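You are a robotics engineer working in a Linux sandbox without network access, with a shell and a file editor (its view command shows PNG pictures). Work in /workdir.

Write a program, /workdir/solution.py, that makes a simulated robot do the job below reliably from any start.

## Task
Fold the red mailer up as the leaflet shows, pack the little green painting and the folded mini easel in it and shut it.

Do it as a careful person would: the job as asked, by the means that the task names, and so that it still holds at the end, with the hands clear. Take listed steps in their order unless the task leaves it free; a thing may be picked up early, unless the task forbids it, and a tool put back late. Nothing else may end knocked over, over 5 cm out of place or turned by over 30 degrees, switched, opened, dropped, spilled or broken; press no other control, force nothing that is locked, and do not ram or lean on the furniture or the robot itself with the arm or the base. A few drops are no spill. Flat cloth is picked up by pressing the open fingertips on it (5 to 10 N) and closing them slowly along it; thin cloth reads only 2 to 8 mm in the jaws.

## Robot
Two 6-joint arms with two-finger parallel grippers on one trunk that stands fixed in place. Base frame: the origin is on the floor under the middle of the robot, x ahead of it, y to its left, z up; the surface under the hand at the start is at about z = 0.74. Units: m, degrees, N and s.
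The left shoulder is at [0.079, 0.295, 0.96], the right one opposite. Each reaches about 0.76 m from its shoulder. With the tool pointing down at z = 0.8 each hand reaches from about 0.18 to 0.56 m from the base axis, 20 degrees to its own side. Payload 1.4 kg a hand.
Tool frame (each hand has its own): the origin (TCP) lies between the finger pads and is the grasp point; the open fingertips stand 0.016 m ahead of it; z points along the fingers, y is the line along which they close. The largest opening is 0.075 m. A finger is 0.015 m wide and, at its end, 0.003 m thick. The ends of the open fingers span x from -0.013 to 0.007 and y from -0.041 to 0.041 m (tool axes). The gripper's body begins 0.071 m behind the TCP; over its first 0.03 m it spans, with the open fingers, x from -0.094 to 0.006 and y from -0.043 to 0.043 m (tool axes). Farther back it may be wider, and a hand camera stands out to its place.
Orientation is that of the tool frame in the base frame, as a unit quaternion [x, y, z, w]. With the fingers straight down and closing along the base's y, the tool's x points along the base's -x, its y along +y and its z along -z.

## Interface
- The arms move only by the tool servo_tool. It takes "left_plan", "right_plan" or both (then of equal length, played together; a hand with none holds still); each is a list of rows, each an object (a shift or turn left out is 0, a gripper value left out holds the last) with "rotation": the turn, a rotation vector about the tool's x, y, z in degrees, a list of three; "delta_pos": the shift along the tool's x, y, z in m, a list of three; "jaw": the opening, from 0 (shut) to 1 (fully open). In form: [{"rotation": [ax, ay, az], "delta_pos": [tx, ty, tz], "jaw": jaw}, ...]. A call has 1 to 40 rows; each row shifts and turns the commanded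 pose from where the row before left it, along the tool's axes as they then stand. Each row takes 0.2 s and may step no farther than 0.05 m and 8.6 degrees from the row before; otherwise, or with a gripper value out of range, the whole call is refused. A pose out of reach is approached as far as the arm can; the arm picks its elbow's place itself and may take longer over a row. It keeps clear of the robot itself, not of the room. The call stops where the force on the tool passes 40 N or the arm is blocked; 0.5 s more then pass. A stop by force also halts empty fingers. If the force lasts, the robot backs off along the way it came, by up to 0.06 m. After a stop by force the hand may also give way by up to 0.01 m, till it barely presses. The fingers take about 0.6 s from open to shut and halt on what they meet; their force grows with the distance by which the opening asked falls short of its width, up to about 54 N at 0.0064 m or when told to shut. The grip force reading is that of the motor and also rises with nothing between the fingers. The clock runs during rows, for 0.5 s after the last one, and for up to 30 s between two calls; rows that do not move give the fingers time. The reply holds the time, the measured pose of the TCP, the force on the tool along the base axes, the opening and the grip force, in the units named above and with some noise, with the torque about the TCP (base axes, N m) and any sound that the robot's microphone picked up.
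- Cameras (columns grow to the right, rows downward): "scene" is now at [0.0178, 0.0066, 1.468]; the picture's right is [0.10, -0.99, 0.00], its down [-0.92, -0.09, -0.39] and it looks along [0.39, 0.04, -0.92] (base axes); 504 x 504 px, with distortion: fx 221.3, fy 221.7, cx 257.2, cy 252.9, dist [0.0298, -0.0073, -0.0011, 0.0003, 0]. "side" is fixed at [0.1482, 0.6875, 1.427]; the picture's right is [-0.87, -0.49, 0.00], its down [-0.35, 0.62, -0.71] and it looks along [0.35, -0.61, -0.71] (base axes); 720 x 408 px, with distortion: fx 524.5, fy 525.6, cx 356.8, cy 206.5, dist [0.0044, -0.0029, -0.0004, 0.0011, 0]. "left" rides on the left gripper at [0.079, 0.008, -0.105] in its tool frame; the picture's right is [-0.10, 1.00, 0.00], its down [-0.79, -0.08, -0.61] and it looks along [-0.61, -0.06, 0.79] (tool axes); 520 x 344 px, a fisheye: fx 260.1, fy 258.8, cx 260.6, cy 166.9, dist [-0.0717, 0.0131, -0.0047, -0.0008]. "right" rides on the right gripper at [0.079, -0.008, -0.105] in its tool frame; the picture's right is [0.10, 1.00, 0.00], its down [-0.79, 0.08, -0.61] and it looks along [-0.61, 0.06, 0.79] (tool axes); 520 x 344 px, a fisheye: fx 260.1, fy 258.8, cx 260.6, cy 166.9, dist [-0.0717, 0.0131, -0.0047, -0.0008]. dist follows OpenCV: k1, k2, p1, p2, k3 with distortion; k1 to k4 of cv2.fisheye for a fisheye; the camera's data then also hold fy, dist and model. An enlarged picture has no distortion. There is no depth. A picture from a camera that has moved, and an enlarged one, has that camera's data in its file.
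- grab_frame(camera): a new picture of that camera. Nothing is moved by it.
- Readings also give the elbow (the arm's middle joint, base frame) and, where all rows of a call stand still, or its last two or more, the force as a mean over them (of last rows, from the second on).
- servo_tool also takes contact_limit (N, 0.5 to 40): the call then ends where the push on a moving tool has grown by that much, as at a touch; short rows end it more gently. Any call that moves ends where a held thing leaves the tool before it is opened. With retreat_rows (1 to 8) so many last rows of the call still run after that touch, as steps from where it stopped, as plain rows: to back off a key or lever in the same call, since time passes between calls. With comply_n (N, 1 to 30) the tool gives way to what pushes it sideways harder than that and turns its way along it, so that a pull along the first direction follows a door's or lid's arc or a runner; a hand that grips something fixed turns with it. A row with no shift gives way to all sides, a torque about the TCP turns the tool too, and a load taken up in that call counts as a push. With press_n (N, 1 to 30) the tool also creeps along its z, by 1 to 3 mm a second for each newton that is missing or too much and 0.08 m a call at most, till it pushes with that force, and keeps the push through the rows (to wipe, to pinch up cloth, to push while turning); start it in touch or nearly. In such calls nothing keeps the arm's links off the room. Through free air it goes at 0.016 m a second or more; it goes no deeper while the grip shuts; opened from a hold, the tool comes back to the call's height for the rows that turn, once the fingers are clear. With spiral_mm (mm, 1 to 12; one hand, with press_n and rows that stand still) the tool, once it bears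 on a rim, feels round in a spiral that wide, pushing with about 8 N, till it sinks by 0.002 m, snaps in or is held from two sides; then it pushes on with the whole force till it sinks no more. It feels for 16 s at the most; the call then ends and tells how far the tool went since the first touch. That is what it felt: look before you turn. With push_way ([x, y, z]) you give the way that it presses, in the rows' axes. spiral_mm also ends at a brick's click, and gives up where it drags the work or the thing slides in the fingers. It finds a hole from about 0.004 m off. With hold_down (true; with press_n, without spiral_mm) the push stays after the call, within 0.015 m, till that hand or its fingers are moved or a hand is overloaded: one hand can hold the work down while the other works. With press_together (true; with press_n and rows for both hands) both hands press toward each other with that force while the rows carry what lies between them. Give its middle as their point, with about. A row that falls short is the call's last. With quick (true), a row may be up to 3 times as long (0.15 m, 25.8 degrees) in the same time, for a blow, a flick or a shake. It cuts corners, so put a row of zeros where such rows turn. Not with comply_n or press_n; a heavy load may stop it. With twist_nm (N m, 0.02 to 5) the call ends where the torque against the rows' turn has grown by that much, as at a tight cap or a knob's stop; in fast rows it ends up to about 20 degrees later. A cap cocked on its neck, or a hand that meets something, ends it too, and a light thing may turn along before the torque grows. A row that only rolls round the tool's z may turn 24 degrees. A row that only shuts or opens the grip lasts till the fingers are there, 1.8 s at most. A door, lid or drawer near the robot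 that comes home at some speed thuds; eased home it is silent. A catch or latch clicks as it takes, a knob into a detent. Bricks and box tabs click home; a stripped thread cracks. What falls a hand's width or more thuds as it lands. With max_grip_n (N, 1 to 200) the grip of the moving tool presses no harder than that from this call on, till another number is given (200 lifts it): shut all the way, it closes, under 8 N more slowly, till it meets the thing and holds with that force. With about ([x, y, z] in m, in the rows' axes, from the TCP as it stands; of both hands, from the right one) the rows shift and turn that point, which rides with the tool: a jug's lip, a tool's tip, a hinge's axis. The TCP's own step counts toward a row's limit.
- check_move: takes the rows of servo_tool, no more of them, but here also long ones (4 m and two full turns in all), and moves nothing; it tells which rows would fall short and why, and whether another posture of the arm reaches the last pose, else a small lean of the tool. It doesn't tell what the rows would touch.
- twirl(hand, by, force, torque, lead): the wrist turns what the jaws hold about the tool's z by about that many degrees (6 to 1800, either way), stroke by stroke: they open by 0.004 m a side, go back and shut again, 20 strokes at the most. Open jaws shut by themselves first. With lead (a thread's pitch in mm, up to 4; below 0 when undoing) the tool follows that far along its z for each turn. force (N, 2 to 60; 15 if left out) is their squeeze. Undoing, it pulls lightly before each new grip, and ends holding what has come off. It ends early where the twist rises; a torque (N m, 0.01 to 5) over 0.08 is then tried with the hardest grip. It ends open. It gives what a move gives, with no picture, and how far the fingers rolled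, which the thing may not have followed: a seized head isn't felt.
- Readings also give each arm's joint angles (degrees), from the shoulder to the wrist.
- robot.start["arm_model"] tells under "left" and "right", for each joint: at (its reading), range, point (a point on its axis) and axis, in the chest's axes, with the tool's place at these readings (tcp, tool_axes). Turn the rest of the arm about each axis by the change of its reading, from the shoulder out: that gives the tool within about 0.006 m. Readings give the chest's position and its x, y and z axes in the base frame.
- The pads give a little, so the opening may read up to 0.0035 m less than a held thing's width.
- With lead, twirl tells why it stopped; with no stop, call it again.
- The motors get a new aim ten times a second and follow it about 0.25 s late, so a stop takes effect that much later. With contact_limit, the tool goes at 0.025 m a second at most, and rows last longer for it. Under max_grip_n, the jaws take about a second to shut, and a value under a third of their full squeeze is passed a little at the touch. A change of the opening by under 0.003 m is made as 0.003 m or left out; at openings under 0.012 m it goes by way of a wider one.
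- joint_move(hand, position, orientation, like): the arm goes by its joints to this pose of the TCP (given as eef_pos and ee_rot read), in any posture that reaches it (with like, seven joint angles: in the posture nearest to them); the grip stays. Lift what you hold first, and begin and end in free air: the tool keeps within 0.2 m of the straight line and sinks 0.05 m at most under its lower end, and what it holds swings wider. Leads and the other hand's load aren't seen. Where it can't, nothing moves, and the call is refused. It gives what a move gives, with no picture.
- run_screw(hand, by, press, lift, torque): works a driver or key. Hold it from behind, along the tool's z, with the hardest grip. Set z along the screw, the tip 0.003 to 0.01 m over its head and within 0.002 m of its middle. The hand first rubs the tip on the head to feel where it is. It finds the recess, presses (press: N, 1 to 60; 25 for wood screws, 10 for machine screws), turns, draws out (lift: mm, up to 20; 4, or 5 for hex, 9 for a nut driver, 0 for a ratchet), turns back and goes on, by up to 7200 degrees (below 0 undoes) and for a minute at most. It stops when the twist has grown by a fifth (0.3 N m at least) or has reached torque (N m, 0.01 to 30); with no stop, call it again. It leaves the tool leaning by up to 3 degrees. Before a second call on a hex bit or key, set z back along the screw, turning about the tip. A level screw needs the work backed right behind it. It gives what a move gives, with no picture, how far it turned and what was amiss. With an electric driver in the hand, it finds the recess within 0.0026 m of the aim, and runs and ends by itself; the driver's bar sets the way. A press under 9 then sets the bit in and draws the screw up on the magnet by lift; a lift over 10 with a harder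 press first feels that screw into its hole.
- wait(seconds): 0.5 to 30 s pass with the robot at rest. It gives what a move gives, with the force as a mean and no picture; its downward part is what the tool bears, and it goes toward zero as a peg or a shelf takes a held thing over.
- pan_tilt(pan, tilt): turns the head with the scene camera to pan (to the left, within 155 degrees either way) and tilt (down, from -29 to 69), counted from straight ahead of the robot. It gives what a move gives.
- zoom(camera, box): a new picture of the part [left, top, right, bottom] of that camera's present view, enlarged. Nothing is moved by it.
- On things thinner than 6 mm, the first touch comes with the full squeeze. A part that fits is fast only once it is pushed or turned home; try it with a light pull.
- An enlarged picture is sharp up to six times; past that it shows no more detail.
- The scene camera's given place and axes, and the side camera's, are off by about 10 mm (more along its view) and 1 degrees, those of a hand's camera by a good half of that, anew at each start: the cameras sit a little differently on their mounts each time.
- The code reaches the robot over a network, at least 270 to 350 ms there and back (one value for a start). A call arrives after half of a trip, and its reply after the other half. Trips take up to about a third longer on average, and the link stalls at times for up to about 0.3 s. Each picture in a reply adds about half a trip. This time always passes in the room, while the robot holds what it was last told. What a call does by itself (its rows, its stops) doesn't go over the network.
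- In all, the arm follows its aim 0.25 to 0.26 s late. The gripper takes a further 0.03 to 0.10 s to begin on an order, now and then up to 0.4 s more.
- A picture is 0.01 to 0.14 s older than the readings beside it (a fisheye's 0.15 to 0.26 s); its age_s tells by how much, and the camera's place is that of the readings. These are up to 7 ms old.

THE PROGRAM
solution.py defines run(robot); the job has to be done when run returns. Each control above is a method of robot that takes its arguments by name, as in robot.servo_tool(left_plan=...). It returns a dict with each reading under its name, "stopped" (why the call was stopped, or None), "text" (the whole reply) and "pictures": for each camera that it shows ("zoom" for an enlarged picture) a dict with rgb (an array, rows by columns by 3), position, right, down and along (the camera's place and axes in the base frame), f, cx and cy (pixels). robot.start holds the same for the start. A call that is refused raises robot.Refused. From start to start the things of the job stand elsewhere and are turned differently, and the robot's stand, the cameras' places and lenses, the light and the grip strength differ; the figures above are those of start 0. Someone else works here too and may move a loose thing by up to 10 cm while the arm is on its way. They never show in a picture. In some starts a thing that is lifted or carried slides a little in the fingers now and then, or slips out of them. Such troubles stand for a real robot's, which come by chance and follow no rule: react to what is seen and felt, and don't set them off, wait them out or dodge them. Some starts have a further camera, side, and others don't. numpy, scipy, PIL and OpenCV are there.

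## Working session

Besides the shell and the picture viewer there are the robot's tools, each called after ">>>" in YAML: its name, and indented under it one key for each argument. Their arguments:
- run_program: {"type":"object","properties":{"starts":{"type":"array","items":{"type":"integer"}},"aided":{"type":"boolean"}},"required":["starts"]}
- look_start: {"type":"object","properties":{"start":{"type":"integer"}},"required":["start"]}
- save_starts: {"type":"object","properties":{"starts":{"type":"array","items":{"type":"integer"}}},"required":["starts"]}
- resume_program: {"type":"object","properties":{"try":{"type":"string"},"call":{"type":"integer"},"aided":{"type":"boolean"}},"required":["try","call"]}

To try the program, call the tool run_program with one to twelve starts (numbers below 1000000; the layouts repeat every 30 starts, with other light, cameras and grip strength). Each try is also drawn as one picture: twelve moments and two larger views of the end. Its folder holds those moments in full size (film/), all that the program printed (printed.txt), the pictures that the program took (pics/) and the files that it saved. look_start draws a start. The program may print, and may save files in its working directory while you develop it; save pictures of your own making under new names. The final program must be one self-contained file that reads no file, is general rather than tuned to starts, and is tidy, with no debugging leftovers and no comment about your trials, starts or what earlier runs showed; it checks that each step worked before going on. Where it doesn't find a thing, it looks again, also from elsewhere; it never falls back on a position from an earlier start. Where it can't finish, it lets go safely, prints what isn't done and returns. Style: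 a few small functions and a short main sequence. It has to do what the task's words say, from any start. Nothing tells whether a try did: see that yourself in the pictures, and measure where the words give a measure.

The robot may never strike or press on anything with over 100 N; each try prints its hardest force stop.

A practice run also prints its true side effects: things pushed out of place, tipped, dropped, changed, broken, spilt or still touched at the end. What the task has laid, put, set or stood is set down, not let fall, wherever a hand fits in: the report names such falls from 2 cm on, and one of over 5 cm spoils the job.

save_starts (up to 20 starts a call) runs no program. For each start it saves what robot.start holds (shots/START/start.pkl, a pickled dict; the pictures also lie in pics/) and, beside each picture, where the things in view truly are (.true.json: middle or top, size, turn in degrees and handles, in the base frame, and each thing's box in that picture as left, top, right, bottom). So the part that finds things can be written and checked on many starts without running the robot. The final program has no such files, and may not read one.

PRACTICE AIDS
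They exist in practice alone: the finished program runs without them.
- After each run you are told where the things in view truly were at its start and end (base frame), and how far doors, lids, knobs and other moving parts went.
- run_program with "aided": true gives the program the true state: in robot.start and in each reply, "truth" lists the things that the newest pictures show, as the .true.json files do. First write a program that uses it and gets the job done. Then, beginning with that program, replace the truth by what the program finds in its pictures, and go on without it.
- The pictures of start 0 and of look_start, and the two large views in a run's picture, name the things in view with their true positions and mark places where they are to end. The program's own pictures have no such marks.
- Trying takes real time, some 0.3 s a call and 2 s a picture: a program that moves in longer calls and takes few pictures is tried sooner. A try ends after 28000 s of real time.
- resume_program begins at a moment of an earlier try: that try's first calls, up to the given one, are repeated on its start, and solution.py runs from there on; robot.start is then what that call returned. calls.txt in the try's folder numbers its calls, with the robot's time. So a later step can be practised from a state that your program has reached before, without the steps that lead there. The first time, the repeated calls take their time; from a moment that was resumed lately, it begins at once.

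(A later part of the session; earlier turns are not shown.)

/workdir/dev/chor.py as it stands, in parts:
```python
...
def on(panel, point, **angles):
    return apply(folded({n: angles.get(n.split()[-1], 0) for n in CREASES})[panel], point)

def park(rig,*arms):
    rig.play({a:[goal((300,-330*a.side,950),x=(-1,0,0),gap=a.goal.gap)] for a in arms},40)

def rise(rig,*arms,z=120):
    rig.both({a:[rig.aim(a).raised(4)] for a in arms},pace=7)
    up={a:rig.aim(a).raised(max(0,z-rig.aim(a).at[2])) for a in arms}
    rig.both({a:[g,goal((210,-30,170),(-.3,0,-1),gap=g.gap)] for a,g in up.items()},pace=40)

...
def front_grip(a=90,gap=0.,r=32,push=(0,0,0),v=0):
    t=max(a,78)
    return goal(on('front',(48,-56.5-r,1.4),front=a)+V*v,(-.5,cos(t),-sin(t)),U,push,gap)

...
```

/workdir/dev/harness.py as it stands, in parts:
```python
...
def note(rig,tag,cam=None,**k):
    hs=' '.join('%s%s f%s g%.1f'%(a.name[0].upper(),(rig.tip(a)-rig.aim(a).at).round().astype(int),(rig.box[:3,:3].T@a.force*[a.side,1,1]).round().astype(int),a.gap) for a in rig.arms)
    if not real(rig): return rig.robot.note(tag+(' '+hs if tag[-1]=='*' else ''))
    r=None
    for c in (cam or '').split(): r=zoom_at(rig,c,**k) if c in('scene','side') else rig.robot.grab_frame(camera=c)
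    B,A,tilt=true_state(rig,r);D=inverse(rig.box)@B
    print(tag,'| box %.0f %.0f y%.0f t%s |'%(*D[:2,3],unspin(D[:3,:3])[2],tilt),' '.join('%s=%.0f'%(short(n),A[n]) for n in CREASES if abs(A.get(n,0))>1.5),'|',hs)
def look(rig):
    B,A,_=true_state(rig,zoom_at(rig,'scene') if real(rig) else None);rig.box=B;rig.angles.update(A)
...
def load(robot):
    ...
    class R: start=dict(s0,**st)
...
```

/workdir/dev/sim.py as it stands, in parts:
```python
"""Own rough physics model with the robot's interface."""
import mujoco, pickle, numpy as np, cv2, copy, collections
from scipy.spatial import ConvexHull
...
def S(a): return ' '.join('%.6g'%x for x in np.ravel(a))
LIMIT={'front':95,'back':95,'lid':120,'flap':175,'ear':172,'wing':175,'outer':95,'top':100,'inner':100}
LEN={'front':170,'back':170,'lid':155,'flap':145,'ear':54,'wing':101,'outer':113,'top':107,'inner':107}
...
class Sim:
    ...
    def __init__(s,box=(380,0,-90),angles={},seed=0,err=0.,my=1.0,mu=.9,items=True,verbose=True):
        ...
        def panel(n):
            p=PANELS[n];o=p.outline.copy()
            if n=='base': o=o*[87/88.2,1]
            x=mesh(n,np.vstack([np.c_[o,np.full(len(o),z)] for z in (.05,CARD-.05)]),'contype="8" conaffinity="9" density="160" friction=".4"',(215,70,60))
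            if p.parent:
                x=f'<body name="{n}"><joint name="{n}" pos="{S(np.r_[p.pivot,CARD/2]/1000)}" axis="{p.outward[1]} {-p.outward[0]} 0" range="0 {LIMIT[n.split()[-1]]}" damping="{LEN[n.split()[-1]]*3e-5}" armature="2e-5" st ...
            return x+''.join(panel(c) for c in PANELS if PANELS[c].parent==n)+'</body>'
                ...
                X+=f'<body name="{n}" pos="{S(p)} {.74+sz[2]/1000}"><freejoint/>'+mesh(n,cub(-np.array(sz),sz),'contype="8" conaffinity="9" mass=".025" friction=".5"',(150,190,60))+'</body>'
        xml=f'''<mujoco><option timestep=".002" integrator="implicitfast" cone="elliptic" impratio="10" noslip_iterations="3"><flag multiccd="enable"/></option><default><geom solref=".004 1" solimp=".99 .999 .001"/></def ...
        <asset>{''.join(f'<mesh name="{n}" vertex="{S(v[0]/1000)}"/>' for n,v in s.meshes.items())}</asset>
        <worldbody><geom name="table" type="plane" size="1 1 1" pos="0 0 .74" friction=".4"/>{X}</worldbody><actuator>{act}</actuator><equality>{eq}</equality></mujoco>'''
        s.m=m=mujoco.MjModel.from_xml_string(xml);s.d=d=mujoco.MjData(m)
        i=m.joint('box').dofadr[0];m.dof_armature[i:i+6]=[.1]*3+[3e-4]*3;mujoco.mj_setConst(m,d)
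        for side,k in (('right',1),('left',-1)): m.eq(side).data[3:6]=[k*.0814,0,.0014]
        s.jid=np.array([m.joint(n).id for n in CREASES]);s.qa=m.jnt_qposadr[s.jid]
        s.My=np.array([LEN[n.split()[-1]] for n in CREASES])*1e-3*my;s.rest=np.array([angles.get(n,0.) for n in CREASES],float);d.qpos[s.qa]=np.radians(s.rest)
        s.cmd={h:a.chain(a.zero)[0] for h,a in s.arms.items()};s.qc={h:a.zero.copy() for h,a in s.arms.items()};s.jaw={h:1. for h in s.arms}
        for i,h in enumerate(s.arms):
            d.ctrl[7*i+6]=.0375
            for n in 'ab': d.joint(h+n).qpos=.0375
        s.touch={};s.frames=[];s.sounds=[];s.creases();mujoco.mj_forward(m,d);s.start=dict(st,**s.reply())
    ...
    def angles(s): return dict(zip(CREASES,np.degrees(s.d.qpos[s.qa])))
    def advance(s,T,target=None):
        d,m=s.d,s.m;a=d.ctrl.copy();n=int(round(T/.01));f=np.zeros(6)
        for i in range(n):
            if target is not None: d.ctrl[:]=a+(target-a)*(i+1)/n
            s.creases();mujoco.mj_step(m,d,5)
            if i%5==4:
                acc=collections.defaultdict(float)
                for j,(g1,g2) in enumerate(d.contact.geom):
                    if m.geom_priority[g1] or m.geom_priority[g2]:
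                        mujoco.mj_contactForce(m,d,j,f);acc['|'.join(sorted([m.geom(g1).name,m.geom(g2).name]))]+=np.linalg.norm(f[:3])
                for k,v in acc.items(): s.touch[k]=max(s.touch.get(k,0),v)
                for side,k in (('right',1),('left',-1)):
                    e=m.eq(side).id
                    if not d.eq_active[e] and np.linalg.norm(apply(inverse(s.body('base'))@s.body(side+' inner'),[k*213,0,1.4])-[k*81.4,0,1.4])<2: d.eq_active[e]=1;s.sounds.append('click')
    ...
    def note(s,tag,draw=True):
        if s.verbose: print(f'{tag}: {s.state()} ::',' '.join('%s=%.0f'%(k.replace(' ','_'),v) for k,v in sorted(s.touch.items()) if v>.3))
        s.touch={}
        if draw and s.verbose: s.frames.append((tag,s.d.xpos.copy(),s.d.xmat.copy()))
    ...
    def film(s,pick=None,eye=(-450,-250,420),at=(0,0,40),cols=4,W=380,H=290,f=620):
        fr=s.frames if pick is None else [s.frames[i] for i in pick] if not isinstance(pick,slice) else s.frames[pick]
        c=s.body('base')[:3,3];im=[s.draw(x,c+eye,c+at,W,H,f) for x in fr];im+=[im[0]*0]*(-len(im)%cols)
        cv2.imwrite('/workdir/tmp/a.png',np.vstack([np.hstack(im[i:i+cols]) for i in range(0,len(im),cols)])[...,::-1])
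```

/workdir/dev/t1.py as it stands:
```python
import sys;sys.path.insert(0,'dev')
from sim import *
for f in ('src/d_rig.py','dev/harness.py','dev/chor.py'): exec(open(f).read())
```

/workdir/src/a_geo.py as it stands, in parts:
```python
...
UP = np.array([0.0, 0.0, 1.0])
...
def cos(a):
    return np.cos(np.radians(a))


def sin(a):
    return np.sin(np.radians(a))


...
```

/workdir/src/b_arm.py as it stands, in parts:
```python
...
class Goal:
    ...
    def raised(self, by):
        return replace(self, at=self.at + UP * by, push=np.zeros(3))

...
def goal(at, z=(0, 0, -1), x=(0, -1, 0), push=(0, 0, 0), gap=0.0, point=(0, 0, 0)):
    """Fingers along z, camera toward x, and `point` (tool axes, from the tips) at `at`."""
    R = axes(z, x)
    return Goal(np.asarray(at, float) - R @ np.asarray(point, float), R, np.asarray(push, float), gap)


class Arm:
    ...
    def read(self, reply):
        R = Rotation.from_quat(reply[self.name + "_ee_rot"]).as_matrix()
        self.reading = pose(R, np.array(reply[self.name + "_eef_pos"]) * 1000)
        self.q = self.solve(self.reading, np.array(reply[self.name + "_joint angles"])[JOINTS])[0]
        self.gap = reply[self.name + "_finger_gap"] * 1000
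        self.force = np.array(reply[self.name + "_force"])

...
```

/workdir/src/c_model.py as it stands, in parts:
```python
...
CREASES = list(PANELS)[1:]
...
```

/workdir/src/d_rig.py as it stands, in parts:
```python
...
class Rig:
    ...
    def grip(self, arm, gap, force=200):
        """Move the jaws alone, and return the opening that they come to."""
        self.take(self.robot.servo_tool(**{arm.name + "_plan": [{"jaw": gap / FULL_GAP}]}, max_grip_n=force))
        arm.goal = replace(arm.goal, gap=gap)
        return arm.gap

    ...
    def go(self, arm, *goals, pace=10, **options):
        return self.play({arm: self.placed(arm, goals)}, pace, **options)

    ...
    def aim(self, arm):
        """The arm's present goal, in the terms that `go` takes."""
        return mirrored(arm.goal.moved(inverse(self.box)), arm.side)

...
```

>>> resume_program:
  try: "045_start14"
  call: 178
  aided: true

```text
start 14: the program ran to its end; ended at 500 s after 68 calls; force stops 0; side effects: none; picture: runs/047_start14/film.png
truly, at the start (base frame, m): red mailer middle [0.397, 0.016, 0.741], turned -98.0 degrees; little green painting middle [0.405, -0.271, 0.748], turned 179.0 degrees; red mailer inside top [0.401, 0.016, 0.743], turned -98.0 degrees; folded mini easel middle [0.51, -0.235, 0.749], turned -61.0 degrees; drain hopper middle [0.335, 0.54, 0.765], turned -90.0 degrees; red mailer right inner wall middle [0.37, -0.165, 0.741], turned to 0.0 degrees (shut 90.0, open 0.0); catch beaker middle [0.335, 0.315, 0.775], turned -90.0 degrees; red mailer right wall top middle [0.375, -0.133, 0.741], turned to 0.0 degrees (shut 90.0, open 0.0); thumb nut middle [0.431, 0.315, 0.757], turned -90.0 degrees; red mailer right outer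 wall middle [0.38, -0.1, 0.741], turned to -0.0 degrees (shut 90.0, open 0.0); thumb nut middle [0.483, 0.315, 0.757], turned -90.0 degrees; spacer tube middle [0.529, 0.315, 0.787], turned -90.0 degrees; red mailer right back ear middle [0.465, -0.104, 0.741], turned to 0.0 degrees (shut 90.0, open 0.0); red mailer right front ear middle [0.297, -0.08, 0.741], turned to -0.0 degrees (shut 90.0, open 0.0); peg board middle [0.505, 0.315, 0.753], turned -90.0 degrees; spacer tube middle [0.579, 0.315, 0.787], turned -90.0 degrees
truly, at the end (base frame, m): red mailer middle [0.398, 0.015, 0.741], turned -96.0 degrees; little green painting middle [0.405, -0.271, 0.748], turned 179.0 degrees; red mailer inside top [0.402, 0.014, 0.743], turned -96.0 degrees; folded mini easel middle [0.51, -0.235, 0.749], turned -61.0 degrees; catch beaker middle [0.335, 0.315, 0.775], turned -90.0 degrees; thumb nut middle [0.431, 0.315, 0.757], turned -90.0 degrees; thumb nut middle [0.483, 0.315, 0.757], turned -90.0 degrees; spacer tube middle [0.529, 0.315, 0.787], turned -90.0 degrees; drain hopper middle [0.335, 0.54, 0.765], turned -90.0 degrees; red mailer left lid wing middle [0.468, 0.106, 0.856], turned to -1.3 degrees (shut 90.0, open 0.0); peg board middle [0.505, 0.315, 0.753], turned -90.0 degrees; red mailer right lid wing middle [0.446, -0.09, 0.856], turned to 0.1 degrees (shut 90.0, open 0.0); red mailer left wall top middle [0.407, 0.099, 0.8], turned to 92.7 degrees (shut 90.0, open 0.0); red mailer left front ear middle [0.376, 0.103, 0.77], turned to 89.5 degrees (shut 90.0, open 0.0); red mailer left outer wall middle [0.408, 0.103, 0.771], turned to 89.5 degrees (shut 90.0, open 0.0); red mailer right wall top middle [0.389, -0.07, 0.8], turned to 91.5 degrees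 (shut 90.0, open 0.0)
truly, parts that move: red mailer right inner wall turns from 90 (shut) to 0 (open) degrees: 0 at the start, 0 to 108.2 on the way, 87.8 at the end; red mailer right wall top turns from 90 (shut) to 0 (open) degrees: 0 at the start, 0 to 93.8 on the way, 91.5 at the end; red mailer right outer wall turns from 90 (shut) to 0 (open) degrees: -0 at the start, -0 to 90.4 on the way, 89.5 at the end; red mailer right back ear turns from 90 (shut) to 0 (open) degrees: 0 at the start, 0 to 90 on the way, 89.5 at the end; red mailer right front ear turns from 90 (shut) to 0 (open) degrees: -0 at the start, -0 to 94.7 on the way, 89.5 at the end; red mailer left back ear turns from 90 (shut) to 0 (open) degrees: 91.2 at the start, 82.7 to 91.3 on the way, 89.5 at the end; red mailer left front ear turns from 90 (shut) to 0 (open) degrees: 96 at the start, 89.5 to 96.1 on the way, 89.5 at the end; red mailer left outer wall turns from 90 (shut) to 0 (open) degrees: 0.6 at the start, 0.2 to 90.4 on the way, 89.5 at the end
be=91 lw=-2 lt=3 | R[ 0  0 -1] f[-1  0  0] g24.3 L[ 4  2 -6] f[-1  2 17] g62.1
above | box 0 0 y0 t0 | back=91 rfe=90 rbe=90 ro=90 rt=81 ri=98 lfe=96 lbe=91 lw=-2 lt=3 | R[-1  1  3] f[0 1 0] g4.7 L[ 4  2 -6] f[-1  0 17] g62.0
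pressed | box 0 0 y0 t0 | back=91 rfe=90 rbe=90 ro=90 rt=94 ri=87 lfe=96 lbe=91 lw=-2 lt=3 | R[ 4 -6 -5] f[ 2 -2 25] g4.5 L[ 4  2 -6] f[-1  2 18] g62.0
off | box 0 0 y0 t0 | back=91 rfe=90 rbe=90 ro=90 rt=92 ri=87 lfe=96 lbe=91 lw=-2 lt=3 | R[-1  0  0] f[-1  0 -1] g4.7 L[ 4  2 -6] f[ 0  1 19] g62.0
clicks 2
SAVED seat 416.5
held | box 0 0 y0 t0 | front=89 back=91 rfe=90 rbe=90 ro=90 rt=92 ri=88 lfe=96 lbe=91 lt=3 | R[ 0 -3 -2] f[ 2 -4  7] g8.7 L[ 4  2 -6] f[-1  3 15] g62.0
SAVED hold_side 423.5
free | box 0 0 y0 t0 | front=89 back=90 rfe=90 rbe=90 ro=90 rt=92 ri=88 lfe=94 lbe=83 | R[ 0 -3 -2] f[1 0 7] g8.7 L[-1  2  1] f[ 0 -2  0] g62.3
SAVED let_go_ears 433.2
under | box 0 0 y1 t0 | front=89 rfe=90 rbe=90 ro=90 rt=93 ri=88 lt=6 li=14 | R[ 1 -3 -2] f[ 0 -1  7] g8.7 L[ 3 -1 -2] f[ 4  1 -1] g0.0
up | box 0 -1 y1 t0 | front=89 rfe=90 rbe=90 ro=90 rt=93 ri=88 lfe=94 lbe=88 lo=73 lt=13 li=22 | R[ 1 -3 -3] f[0 0 7] g8.7 L[ 1 -1 -1] f[0 2 1] g49.9
SAVED raise_side 445.3
shut | box 2 0 y0 t0 | front=89 back=89 rfe=90 rbe=90 ro=90 rt=93 ri=88 lfe=90 lbe=90 lo=90 lt=72 li=109 | R[ 2 -3 -3] f[ 1 -1  8] g8.7 L[-2  3  5] f[-1 -1 13] g8.5
SAVED roll_side 453.4
down | box 0 0 y0 t0 | front=89 back=89 rfe=90 rbe=90 ro=90 rt=93 ri=88 lfe=90 lbe=90 lo=90 lt=82 li=99 | R[ 2 -3 -3] f[ 1 -1  8] g8.7 L[-1  2 -1] f[ 2 -1 16] g9.3
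open | box 0 0 y0 t0 | front=89 rfe=90 rbe=90 ro=90 rt=93 ri=88 lfe=90 lbe=90 lo=90 lt=81 li=98 | R[ 2 -3 -3] f[ 1 -1  8] g8.6 L[-1  2 -1] f[ 0 -1 -1] g24.2
above | box -1 -0 y0 t0 | front=89 rfe=90 rbe=90 ro=90 rt=93 ri=88 lfe=90 lbe=90 lo=90 lt=81 li=98 | R[ 2 -3 -2] f[0 0 8] g8.6 L[0 3 1] f[-2  2 -1] g4.4
pressed | box -1 -0 y0 t0 | front=89 rfe=90 rbe=90 ro=90 rt=93 ri=88 lfe=90 lbe=90 lo=90 lt=94 li=86 | R[ 2 -3 -3] f[0 0 7] g8.6 L[ 2 -6 -6] f[ 1 -2 26] g4.3
off | box -1 -0 y0 t0 | front=89 rfe=90 rbe=90 ro=90 rt=93 ri=88 lfe=90 lbe=90 lo=90 lt=93 li=87 | R[ 2 -3 -3] f[ 2 -2  9] g8.6 L[-3  3  1] f[ 0  0 -1] g4.4
clicks 2
SAVED seat 477.9
SAVED rise 483.2
out | box 0 0 y0 t0 | rfe=90 ro=90 rt=92 ri=88 lfe=90 lo=90 lt=93 | R[ 1  1 -1] f[ 0 -2 -1] g19.6 L[1 2 2] f[-1 -2 -1] g4.4
SAVED let_go_side 493.3
SAVED park 496.8
end | box 0 0 y0 t0 | rt=92 lfe=90 lo=90 lt=93 | R[0 3 2] f[1 0 0] g19.6 L[0 3 1] f[0 1 2] g4.4
SAVED note 499.7
```

```bash
cd /workdir; ./sv; ./last 2 2 640
```

```text
/workdir/runs/047_start14
seat:193 hold_side:197 let_go_ears:202 raise_side:209 roll_side:213 seat:228 rise:232 let_go_side:239 park:242 note:246 
238 491.9 s wait
239 493.3 s wait
242 496.8 s wait
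246 499.7 s wait
```

View /workdir/tmp/a.png

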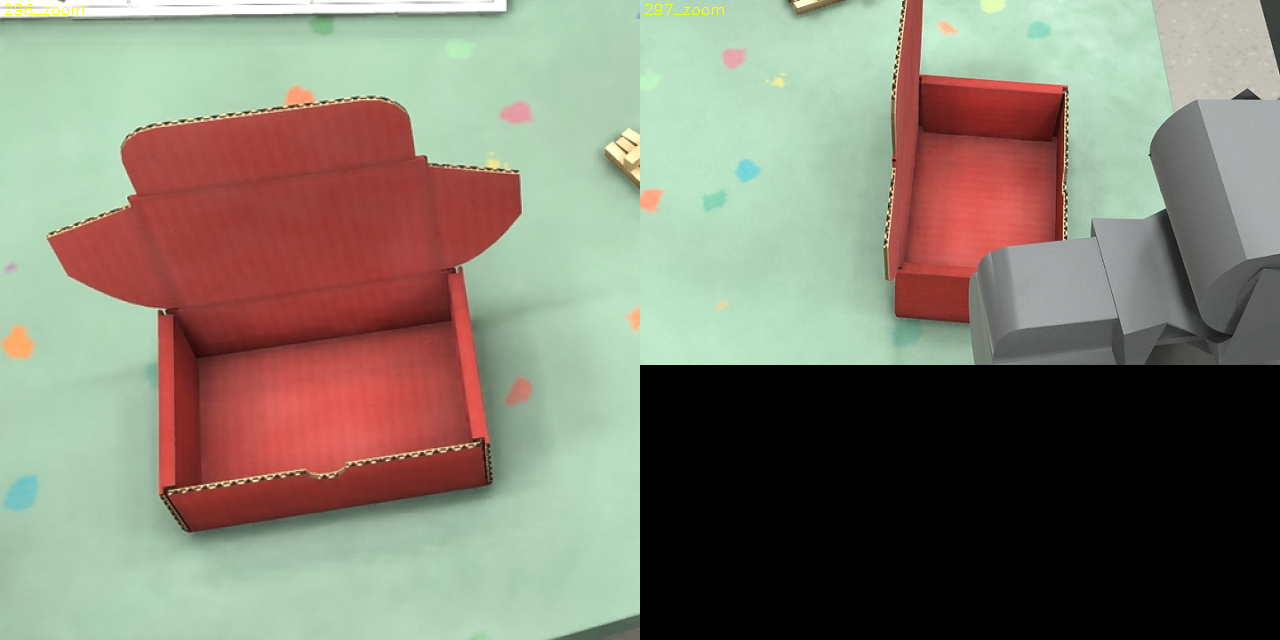

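```bash
cd /workdir; cat >> dev/chor.py <<'E'

def sideways(at,pitch,yaw=0,**more):
    return goal(at,(-cos(pitch)*cos(yaw),cos(pitch)*sin(yaw),-sin(pitch)),-UP,**more)

def backed(g,by): return replace(g,at=g.at-by*g.R[:,2],push=np.zeros(3))

def hold_lid(rig,arm):
    g=sideways((66,57,105),30,gap=40)
    rig.go(arm,backed(g,95),pace=40);rig.go(arm,g,pace=15);rig.go(arm,replace(g,gap=0,push=-6*UP),rest=3);note(rig,'lid held','scene')

def let_go(rig,arm):
    g=replace(rig.aim(arm),gap=30,push=np.zeros(3));rig.grip(arm,30);rig.go(arm,g,backed(g,95),pace=15);rise(rig,arm)

def pushing(panel,spot,a,force,off=0):
    """place on the outer face of a lid panel, and the push"""
    k={'back':90,panel.split()[-1]:a};p=on(panel,(*spot,-2-off),**k)
    return p,force*(on(panel,(*spot,-1-off),**k)-p)

def crease_wing(rig,arm):
    def at(a,force=3,off=0):
        p,f=pushing('right wing',(117,170),a,force,off);return sideways(p,25,np.interp(a,(0,60,170),(-5,0,50)),push=f)
    rig.go(arm,backed(at(0,0,15),50),pace=40);rig.go(arm,at(0,0,15),*[at(a) for a in range(0,91,15)]);note(rig,'w90')
    rig.go(arm,*[at(a) for a in (105,120)]);note(rig,'w120')
    rig.go(arm,*[at(a) for a in (135,150,165)],at(176,6));note(rig,'w175','scene')
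    rig.go(arm,*[at(a,0) for a in (160,135,110,90)],backed(at(90),40),pace=20);note(rig,'wing')

def crease_flap(rig,arm):
    def at(a,force=4,off=0):
        p,f=pushing('flap',(25,265),a,force,off);return sideways(p,np.interp(a,(0,170),(40,25)),np.interp(a,(0,60,170),(-5,0,65)),push=f)
    rig.go(arm,backed(at(0,0,15),80),pace=40);rig.go(arm,at(0,0,15),*[at(a) for a in range(0,91,15)]);note(rig,'f90')
    rig.go(arm,*[at(a) for a in (105,120)]);note(rig,'f120')
    rig.go(arm,*[at(a) for a in (135,150,165)],at(176,7));note(rig,'f175','scene')
    rig.go(arm,*[at(a,0) for a in (160,135,110,90)],backed(at(90),40),pace=20);note(rig,'flap')
E
cat > tmp/z.py <<'E'
exec(open('dev/t1.py').read())
A={n:90 for n in CREASES if n.split()[-1] not in('lid','flap','wing')}
s=Sim((398,15,-96),A,my=1.3);s.d.eq_active[:]=1;rig=load(s);L,R=rig.left,rig.right
park(rig,L,R)
try:
    for f,*a in ((hold_lid,L),(crease_flap,R),(rise,R),(crease_wing,R)): look(rig);f(rig,*a)
    note(rig,"end")
except Failed as e: print(e)
s.film(eye=(-450,-120,330),at=(0,0,110),f=620,cols=4,W=380,H=300)
E
./px tmp/z.py
```

```text
lid held: box 398 15 -0 y-96 t0 front=90 back=90 rfe=90 rbe=90 ro=90 rt=90 ri=90 lfe=90 lbe=90 lo=90 lt=90 li=90 :: L.a0|left_wing=12 L.a0|lid=16 L.a1|left_wing=12 L.a2|left_wing=11 L.a3|left_wing=11 L.b0|left_wing=11 L.b0|lid=13 L.b1|left_wing=16 L.b2|left_wi
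f90: box 396 16 -0 y-97 t0 front=90 back=89 lid=2 flap=91 rfe=90 rbe=90 ro=90 rt=90 ri=90 lfe=90 lbe=90 lo=90 lt=90 li=90 :: L.a0|left_wing=27 L.a0|lid=34 L.a1|left_wing=15 L.a2|left_wing=11 L.a3|left_wing=11 L.b0|left_wing=11 L.b0|lid=66 L.b1|left_wing=19 L.b
f120: box 398 15 0 y-96 t0 front=90 back=88 lid=2 flap=121 rfe=90 rbe=90 ro=90 rt=90 ri=90 lfe=90 lbe=90 lo=90 lt=90 li=90 :: L.a0|left_wing=26 L.a0|lid=13 L.a1|left_wing=13 L.a2|left_wing=12 L.a3|left_wing=10 L.b0|left_wing=8 L.b0|lid=30 L.b1|left_wing=22 L.b
f175: box 401 14 0 y-94 t0 front=90 back=85 lid=5 flap=170 rfe=90 rbe=90 ro=90 rt=90 ri=90 lfe=90 lbe=90 lo=90 lt=90 li=90 :: L.a0|left_wing=16 L.a0|lid=41 L.a1|left_wing=13 L.a1|lid=6 L.a2|left_wing=11 L.a3|left_wing=12 L.b0|left_wing=32 L.b0|lid=14 L.b1|left
flap: box 399 15 -0 y-95 t0 front=90 back=88 flap=93 rfe=90 rbe=90 ro=90 rt=90 ri=90 lfe=90 lbe=90 lo=90 lt=90 li=90 :: L.a0|left_wing=18 L.a0|lid=32 L.a1|left_wing=17 L.a1|lid=10 L.a2|left_wing=12 L.a3|left_wing=11 L.b0|left_wing=29 L.b0|lid=13 L.b1|left_wing
w90: box 397 16 0 y-96 t0 front=90 back=90 flap=93 rfe=90 rbe=90 rw=86 ro=90 rt=90 ri=90 lfe=90 lbe=90 lo=90 lt=90 li=90 :: L.a0|left_wing=32 L.a0|lid=29 L.a1|left_wing=22 L.a1|lid=21 L.a2|left_wing=14 L.a3|left_wing=11 L.b0|left_wing=8 L.b0|lid=57 L.b1|left_w
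w120: box 398 16 0 y-96 t0 front=90 back=89 flap=93 rfe=90 rbe=90 rw=119 ro=90 rt=90 ri=90 lfe=90 lbe=90 lo=90 lt=90 li=90 :: L.a0|left_wing=18 L.a0|lid=10 L.a1|left_wing=15 L.a1|lid=6 L.a2|left_wing=11 L.a3|left_wing=10 L.b0|left_wing=7 L.b0|lid=21 L.b1|left_
w175: box 404 19 6 y-92 t6 front=90 back=85 lid=10 flap=115 rfe=90 rbe=90 rw=113 ro=90 rt=90 ri=90 lfe=90 lbe=90 lo=90 lt=90 li=90 :: L.a0|left_wing=14 L.a0|lid=39 L.a1|left_wing=21 L.a1|lid=9 L.a2|left_wing=14 L.a3|left_wing=13 L.b0|left_wing=20 L.b0|lid=16 L
wing: box 402 16 -0 y-95 t0 front=90 back=90 flap=93 rfe=90 rbe=90 rw=68 ro=90 rt=90 ri=90 lfe=90 lbe=90 lo=90 lt=90 li=90 :: L.a0|left_wing=17 L.a0|lid=30 L.a1|left_wing=19 L.a1|lid=9 L.a2|left_wing=14 L.a3|left_wing=10 L.b0|left_wing=18 L.b0|lid=15 L.b1|left
end: box 402 16 -0 y-95 t0 front=90 back=90 flap=93 rfe=90 rbe=90 rw=68 ro=90 rt=90 ri=90 lfe=90 lbe=90 lo=90 lt=90 li=90 :: 
```

```bash
cd /workdir; python3 - <<'E'
s=open('dev/sim.py').read()
s=s.replace("acc['|'.join(sorted([m.geom(g1).name,m.geom(g2).name]))]","acc['|'.join(sorted([m.geom(g1).name,m.geom(g2).name]))]")
s=s.replace("for k,v in sorted(s.touch.items()) if v>.3))","for k,v in sorted(s.touch.items()) if v>.3 and not re.search(getattr(s,'quiet','^$'),k)))").replace("import mujoco,","import re, mujoco,")
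open('dev/sim.py','w').write(s)
E
sed -i 's/(crease_flap,R),(rise,R),(crease_wing,R)/(crease_wing,R),(crease_flap,R)/; s/^park(rig,L,R)/park(rig,L,R);s.quiet="L.[ab]..(lid|left w)"/' tmp/z.py; ./px tmp/z.py | sed 's/[rl][fb]e=90 //g; s/[rl][oti]=90 //g'; ./st "(hold_lid,L),(crease_wing,R),(crease_flap,R)"
```

```text
lid held: box 398 15 -0 y-96 t0 front=90 back=90 :: 
w90: box 397 16 0 y-97 t0 front=90 back=90 rw=85 :: R.a0|right_wing=6
w120: box 398 15 0 y-96 t0 front=90 back=90 rw=117 :: R.a0|right_wing=4 R.b0|right_wing=2
w175: box 401 14 0 y-94 t0 front=90 back=88 rw=170 :: R.a0|right_wing=2 R.b0|right_wing=5
wing: box 400 14 0 y-95 t0 front=90 back=89 rw=92 :: R.a0|right_wing=1 R.b0|right_wing=8
f90: box 397 17 -0 y-97 t0 front=90 back=89 lid=2 flap=90 rw=92 :: R.a0|flap=8 R.b0|flap=3
f120: box 399 15 0 y-96 t0 front=90 back=89 flap=122 rw=92 :: R.a0|flap=3 R.b0|flap=6
f175: box 402 14 -0 y-94 t0 front=90 back=85 lid=5 flap=173 rw=92 :: R.a0|flap=3 R.b0|flap=9
flap: box 400 15 -0 y-95 t0 front=90 back=89 flap=95 rw=92 :: R.a0|flap=3 R.b0|flap=8
end: box 400 15 -0 y-95 t0 front=90 back=89 flap=95 rw=92 :: 
```

>>> resume_program:
  try: "047_start14"
  call: 246
  aided: true

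```text
start 14: the program ran to its end; ended at 557 s after 28 calls; force stops 0; side effects: mailer lid is still touched; mailer flap is still touched; mailer left dust is still touched; picture: runs/048_start14/film.png
truly, at the start (base frame, m): red mailer middle [0.397, 0.016, 0.741], turned -98.0 degrees; little green painting middle [0.405, -0.271, 0.748], turned 179.0 degrees; red mailer inside top [0.401, 0.016, 0.743], turned -98.0 degrees; folded mini easel middle [0.51, -0.235, 0.749], turned -61.0 degrees; drain hopper middle [0.335, 0.54, 0.765], turned -90.0 degrees; red mailer right inner wall middle [0.37, -0.165, 0.741], turned to 0.0 degrees (shut 90.0, open 0.0); catch beaker middle [0.335, 0.315, 0.775], turned -90.0 degrees; red mailer right wall top middle [0.375, -0.133, 0.741], turned to 0.0 degrees (shut 90.0, open 0.0); thumb nut middle [0.431, 0.315, 0.757], turned -90.0 degrees; red mailer right outer wall middle [0.38, -0.1, 0.741], turned to -0.0 degrees (shut 90.0, open 0.0); thumb nut middle [0.483, 0.315, 0.757], turned -90.0 degrees; spacer tube middle [0.529, 0.315, 0.787], turned -90.0 degrees; red mailer right back ear middle [0.465, -0.104, 0.741], turned to 0.0 degrees (shut 90.0, open 0.0); red mailer right front ear middle [0.297, -0.08, 0.741], turned to -0.0 degrees (shut 90.0, open 0.0); peg board middle [0.505, 0.315, 0.753], turned -90.0 degrees; spacer tube middle [0.579, 0.315, 0.787], turned -90.0 degrees
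truly, at the end (base frame, m): red mailer middle [0.389, 0.015, 0.743], turned -99.0 degrees; little green painting middle [0.405, -0.271, 0.748], turned 179.0 degrees; red mailer inside top [0.393, 0.014, 0.744], turned -99.0 degrees; folded mini easel middle [0.51, -0.235, 0.749], turned -61.0 degrees; red mailer left lid wing middle [0.461, 0.103, 0.856], turned to 3.3 degrees (shut 90.0, open 0.0); red mailer tuck flap middle [0.426, 0.009, 0.924], turned to 57.3 degrees (shut 90.0, open 0.0); red mailer left wall top middle [0.404, 0.099, 0.802], turned to 92.6 degrees (shut 90.0, open 0.0); red mailer lid middle [0.447, 0.006, 0.855], turned to 0.7 degrees (shut 90.0, open 0.0); red mailer left back ear middle [0.434, 0.094, 0.77], turned to 89.5 degrees (shut 90.0, open 0.0); red mailer right lid wing middle [0.413, -0.066, 0.857], turned to 91.3 degrees (shut 90.0, open 0.0); red mailer left inner wall middle [0.402, 0.095, 0.772], turned to 86.7 degrees (shut 90.0, open 0.0); red mailer left outer wall middle [0.403, 0.102, 0.772], turned to 89.5 degrees (shut 90.0, open 0.0); red mailer back wall middle [0.445, 0.006, 0.771], turned to 89.8 degrees (shut 90.0, open 0.0); red mailer left front ear middle [0.371, 0.104, 0.772], turned to 89.5 degrees (shut 90.0, open 0.0); red mailer right wall top middle [0.377, -0.069, 0.802], turned to 91.4 degrees (shut 90.0, open 0.0); red mailer front wall middle [0.333, 0.024, 0.773], turned to 89.5 degrees (shut 90.0, open 0.0)
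truly, parts that move: red mailer right inner wall turns from 90 (shut) to 0 (open) degrees: 0 at the start, 0 to 107.9 on the way, 87.9 at the end; red mailer right wall top turns from 90 (shut) to 0 (open) degrees: 0 at the start, 0 to 93.8 on the way, 91.4 at the end; red mailer right outer wall turns from 90 (shut) to 0 (open) degrees: -0 at the start, -0 to 90.4 on the way, 89.5 at the end; red mailer right back ear turns from 90 (shut) to 0 (open) degrees: 0 at the start, 0 to 90 on the way, 89.5 at the end; red mailer right front ear turns from 90 (shut) to 0 (open) degrees: -0 at the start, -0 to 90 on the way, 89.5 at the end; red mailer left back ear turns from 90 (shut) to 0 (open) degrees: 91.3 at the start, 82.7 to 91.3 on the way, 89.5 at the end; red mailer left front ear turns from 90 (shut) to 0 (open) degrees: 96.1 at the start, 89.5 to 96.1 on the way, 89.5 at the end; red mailer left outer wall turns from 90 (shut) to 0 (open) degrees: 0.6 at the start, 0.2 to 90.4 on the way, 89.5 at the end
lid held | box 1 0 y0 t0 | front=89 back=90 rt=92 lfe=90 lbe=90 lo=90 lt=93 li=87 | R[3 1 3] f[0 1 0] g19.6 L[ 1  0 -5] f[ 0 -3  5] g2.3
SAVED hold_lid 511.4
w90 | box -2 -2 y-1 t0 | rfe=90 rbe=90 rw=85 ro=90 rt=92 ri=88 lbe=90 lw=2 lo=90 lt=93 li=87 | R[ 1 -4 -2] f[2 2 0] g0.0 L[ 1 -1 -5] f[ 1 -1  6] g2.4
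w120 | box -1 -1 y0 t0 | rfe=90 rbe=90 rw=116 ro=90 rt=92 ri=88 lbe=90 lo=90 lt=93 li=87 | R[ 1 -2 -1] f[1 1 0] g0.0 L[ 1 -1 -5] f[1 0 5] g2.3
w175 | box 2 3 y2 t1 | rbe=90 rw=172 ro=90 rt=92 ri=88 lbe=90 lo=90 lt=93 li=87 | R[3 5 2] f[ 2 -3  0] g0.0 L[ 1  1 -5] f[-1  0  4] g2.3
wing | box 1 2 y1 t1 | back=90 rw=91 ro=90 rt=91 ri=88 lbe=90 lo=90 lt=93 li=87 | R[0 2 1] f[-1  2  0] g0.0 L[ 1  1 -5] f[ 1 -1  6] g2.3
SAVED crease_wing 535.1
f90 | box -4 -6 y-5 t0 | front=90 back=90 flap=48 rw=91 rt=91 lfe=90 lbe=90 lw=4 lo=90 lt=93 li=87 | R[-2 18 14] f[2 5 6] g0.0 L[ 1 -2 -5] f[ 2 -2  6] g2.5
f120 | box -4 -6 y-5 t0 | front=90 back=90 flap=64 rw=91 rt=91 lfe=90 lbe=90 lw=4 lo=90 lt=93 li=87 | R[-6 21 25] f[ 2  2 10] g0.0 L[ 1 -2 -5] f[ 2 -2  6] g2.5
f175 | box -3 -7 y-1 t11 | front=90 back=90 lid=11 flap=75 rw=91 rt=91 lfe=90 lbe=90 lo=90 lt=93 li=87 | R[-10  22  41] f[ 3 -5  8] g0.0 L[ 2  4 -6] f[2 3 2] g2.3
flap | box -1 -11 y-4 t1 | front=90 back=90 flap=57 rw=91 rt=91 lfe=90 lbe=90 lw=3 lo=90 lt=93 li=87 | R[-3  9  6] f[-2  3  0] g0.0 L[ 0 -4 -5] f[ 0 -1  4] g2.4
SAVED crease_flap 557.1
```

```bash
cd /workdir; ./sv; ./last 4 4 400
```

```text
/workdir/runs/048_start14
hold_lid:252 crease_wing:263 crease_flap:274 
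267 544.4 s wait
269 547.6 s wait
273 555.7 s wait
274 557.1 s wait
```

View /workdir/tmp/a.png

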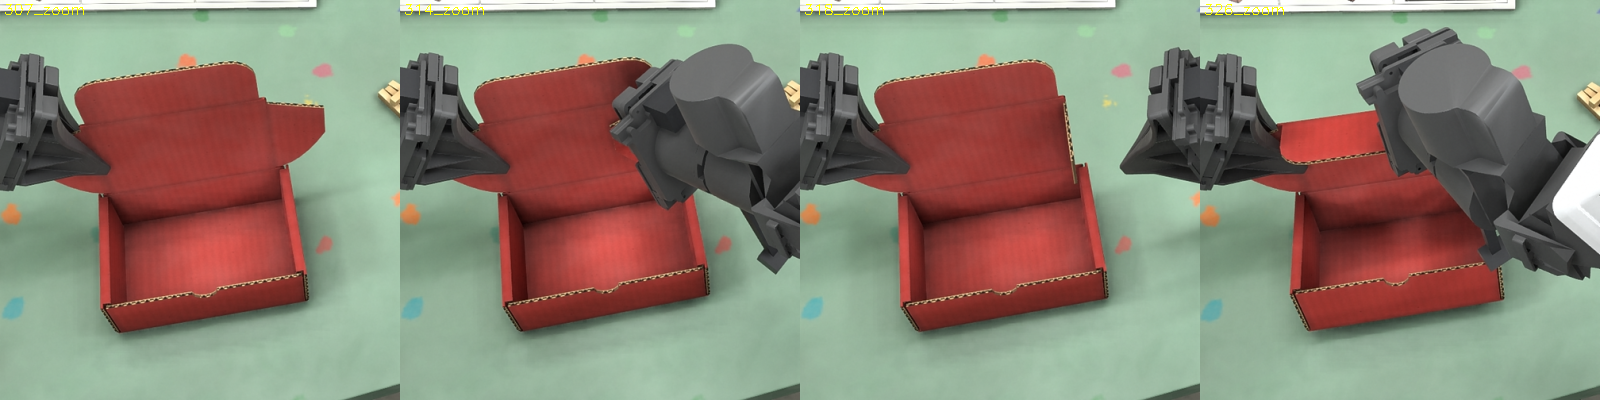

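```bash
cd /workdir; python3 - <<'E'
s=open('dev/sim.py').read()
s=s.replace("s.My=np.array([LEN[n.split()[-1]] for n in CREASES])*1e-3*my","s.My=np.array([LEN[n.split()[-1]]*(1.15 if ' ' in n else 2.) for n in CREASES])*1e-3*my").replace("'inner':100}","'inner':125}")
open('dev/sim.py','w').write(s)
s=open('dev/chor.py').read()
a=s.index("def pushing")
s=s[:a]+'''def pushing(panel,spot,force,off=0,**k):
    """place on the outer face of a lid panel, and the push"""
    p=on(panel,(*spot,-off),back=90,**k)
    return p,force*(on(panel,(*spot,1-off),back=90,**k)-p)

def crease_wing(rig,arm):
    def at(a,force=3,off=1):
        p,f=pushing('right wing',(np.interp(a,(90,170),(117,110)),168),force*(a<110),off,wing=a);gap=min(56,61-p[1]) if a>90 else 56
        return sideways(p,15,push=f,gap=gap,point=(0,-gap/2-1,0))
    rig.go(arm,backed(at(0,0,15),50),pace=40);rig.go(arm,at(0,0,15),*[at(a) for a in range(0,91,15)]);note(rig,'w90')
    rig.go(arm,*[at(a) for a in (105,120,135,150)],sideways((45,54,112),15),rest=3);note(rig,'w175','scene')
    rig.grip(arm,75);g=sideways((45,35,112),15,gap=75);rig.go(arm,backed(g,25),backed(g,70),pace=15);note(rig,'wing')

def crease_flap(rig,arm):
    def at(a,force=7,off=2):
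        p,f=pushing('flap',(25,268),force,off,flap=a);return sideways(p,40,-5,push=f)
    rig.go(arm,backed(at(0,0,15),80),pace=40);rig.go(arm,at(0,0,15),at(0,0),*[at(a) for a in range(10,51,10)]);note(rig,'f50')
    rig.go(arm,*[at(a) for a in range(60,91,10)]);note(rig,'f90','scene')
    rig.go(arm,at(70,3),at(45,0),backed(at(45,0,20),60),pace=20);note(rig,'flap')

def hold_front(rig,arm):
    rig.go(arm,front_grip(90,30,85),pace=40);rig.go(arm,front_grip(90,30),front_grip(),front_grip(push=-12*UP),pace=12,rest=2);note(rig,'front held')

def hold_top(rig,arm):
    g=sideways((83,-5,62),40,gap=50,point=(6,0,0))
    rig.go(arm,backed(g,40).raised(30),pace=40);rig.go(arm,g.raised(10),g,replace(g,push=-28*UP),pace=8);note(rig,'top held','scene')

def tuck(rig,arm):
    def at(lid,flap,N,off=0,lean=0):
        p,f=pushing('flap',(-35,261),N,off,lid=lid,flap=flap)
        T=(310*min(1,lid/11)-N*(36+109*cos(flap)))/(109*sin(flap))
        return goal(p,(-.75,sin(lean),-1),-UP+U,f+T*(UP*cos(lid+flap)-V*sin(lid+flap)),75,(6,-38,0))
    a=rig.angles['flap']
    rig.go(arm,backed(at(0,a,0,15),60),pace=40);rig.go(arm,at(0,a,0,15),at(0,a,0),at(5,70,4),at(15,75,5),at(30,80,6),at(42,85,7));note(rig,'t42')
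    rig.go(arm,at(50,105,8,lean=5),pace=6);note(rig,'t50','scene')
    rig.go(arm,at(56,109,8,lean=7),at(62,109,8,lean=7),at(67,108,8,lean=7),pace=5);note(rig,'t67','scene')
    g=goal((-35,12,62),(-.75,-.1,-1),-UP+U,-20*UP,75,(6,38,0))
    rig.go(arm,replace(g,at=g.at+UP*10,R=rig.aim(arm).R,push=-12*UP),g,pace=6);note(rig,'shut','scene')
    rise(rig,arm);note(rig,'off')
'''
s=s.replace("rig.go(arm,replace(g,gap=0,push=-6*UP),rest=3);note(rig,'lid held','scene')","rig.go(arm,replace(g,gap=0),rest=2);rig.go(arm,replace(g,gap=0,push=-8*UP));note(rig,'lid held')")
open('dev/chor.py','w').write(s)
E
cat > tmp/z.py <<'E'
exec(open('dev/t1.py').read())
A={n:90 for n in CREASES if n.split()[-1] not in('lid','flap','wing')}
s=Sim((398,15,-96),A);s.d.eq_active[:]=1;rig=load(s);L,R=rig.left,rig.right
park(rig,L,R);s.quiet="L.[ab][123].(lid|left w)|R.[ab]..front$"
try:
    for f,*a in ((hold_lid,L),(crease_wing,R),(crease_flap,R),(rise,R),(hold_front,R),(let_go,L),(crease_wing,L),(rise,L),(let_go_front,R),(hold_top,R),(tuck,L)): look(rig);f(rig,*a)
    note(rig,"end")
except Failed as e: print(e)
s.film(eye=(-450,-220,330),at=(0,0,110),f=620,cols=5,W=310,H=250)
E
cat > pz <<'E'
#!/bin/sh
python3 ${1:-tmp/z.py} | sed 's/[rl][fb]e=\(89\|9[01]\) //g; s/[rl][oti]=\(89\|9[01]\) //g; s/\(front\|back\)=\(89\|9[01]\) //g' | cut -c1-230
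E
chmod +x pz; ./pz
```

```text
lid held: box 398 15 -0 y-96 t0 :: L.a0|left_wing=10 L.a0|lid=19 L.b0|left_wing=5 L.b0|lid=15
w90: box 398 15 0 y-96 t0 rw=88 :: L.a0|left_wing=26 L.a0|lid=19 L.b0|left_wing=6 L.b0|lid=45 R.b0|right_wing=4
w175: box 399 14 -0 y-95 t0 back=87 lid=3 rw=158 :: L.a0|left_wing=16 L.a0|lid=26 L.b0|left_wing=13 L.b0|lid=20 R.b0|right_wing=4 R.b1|lid=1Traceback (most recent call last):
  File "/workdir/tmp/z.py", line 6, in <module>
    for f,*a in ((hold_lid,L),(crease_wing,R),(crease_flap,R),(rise,R),(hold_front,R),(let_go,L),(crease_wing,L),(rise,L),(let_go_front,R),(hold_top,R),(tuck,L)): look(rig);f(rig,*a)
                                                                                                                                                                             ~^^^^^^^^
  File "<string>", line 134, in crease_wing
  File "<string>", line 48, in grip
  File "/workdir/dev/sim.py", line 107, in servo_tool
    assert np.linalg.norm(r['delta_pos'])<=.05 and np.linalg.norm(r['rotation'])<=8.6,r
                          ~^^^^^^^^^^^^^
KeyError: 'delta_pos'
```

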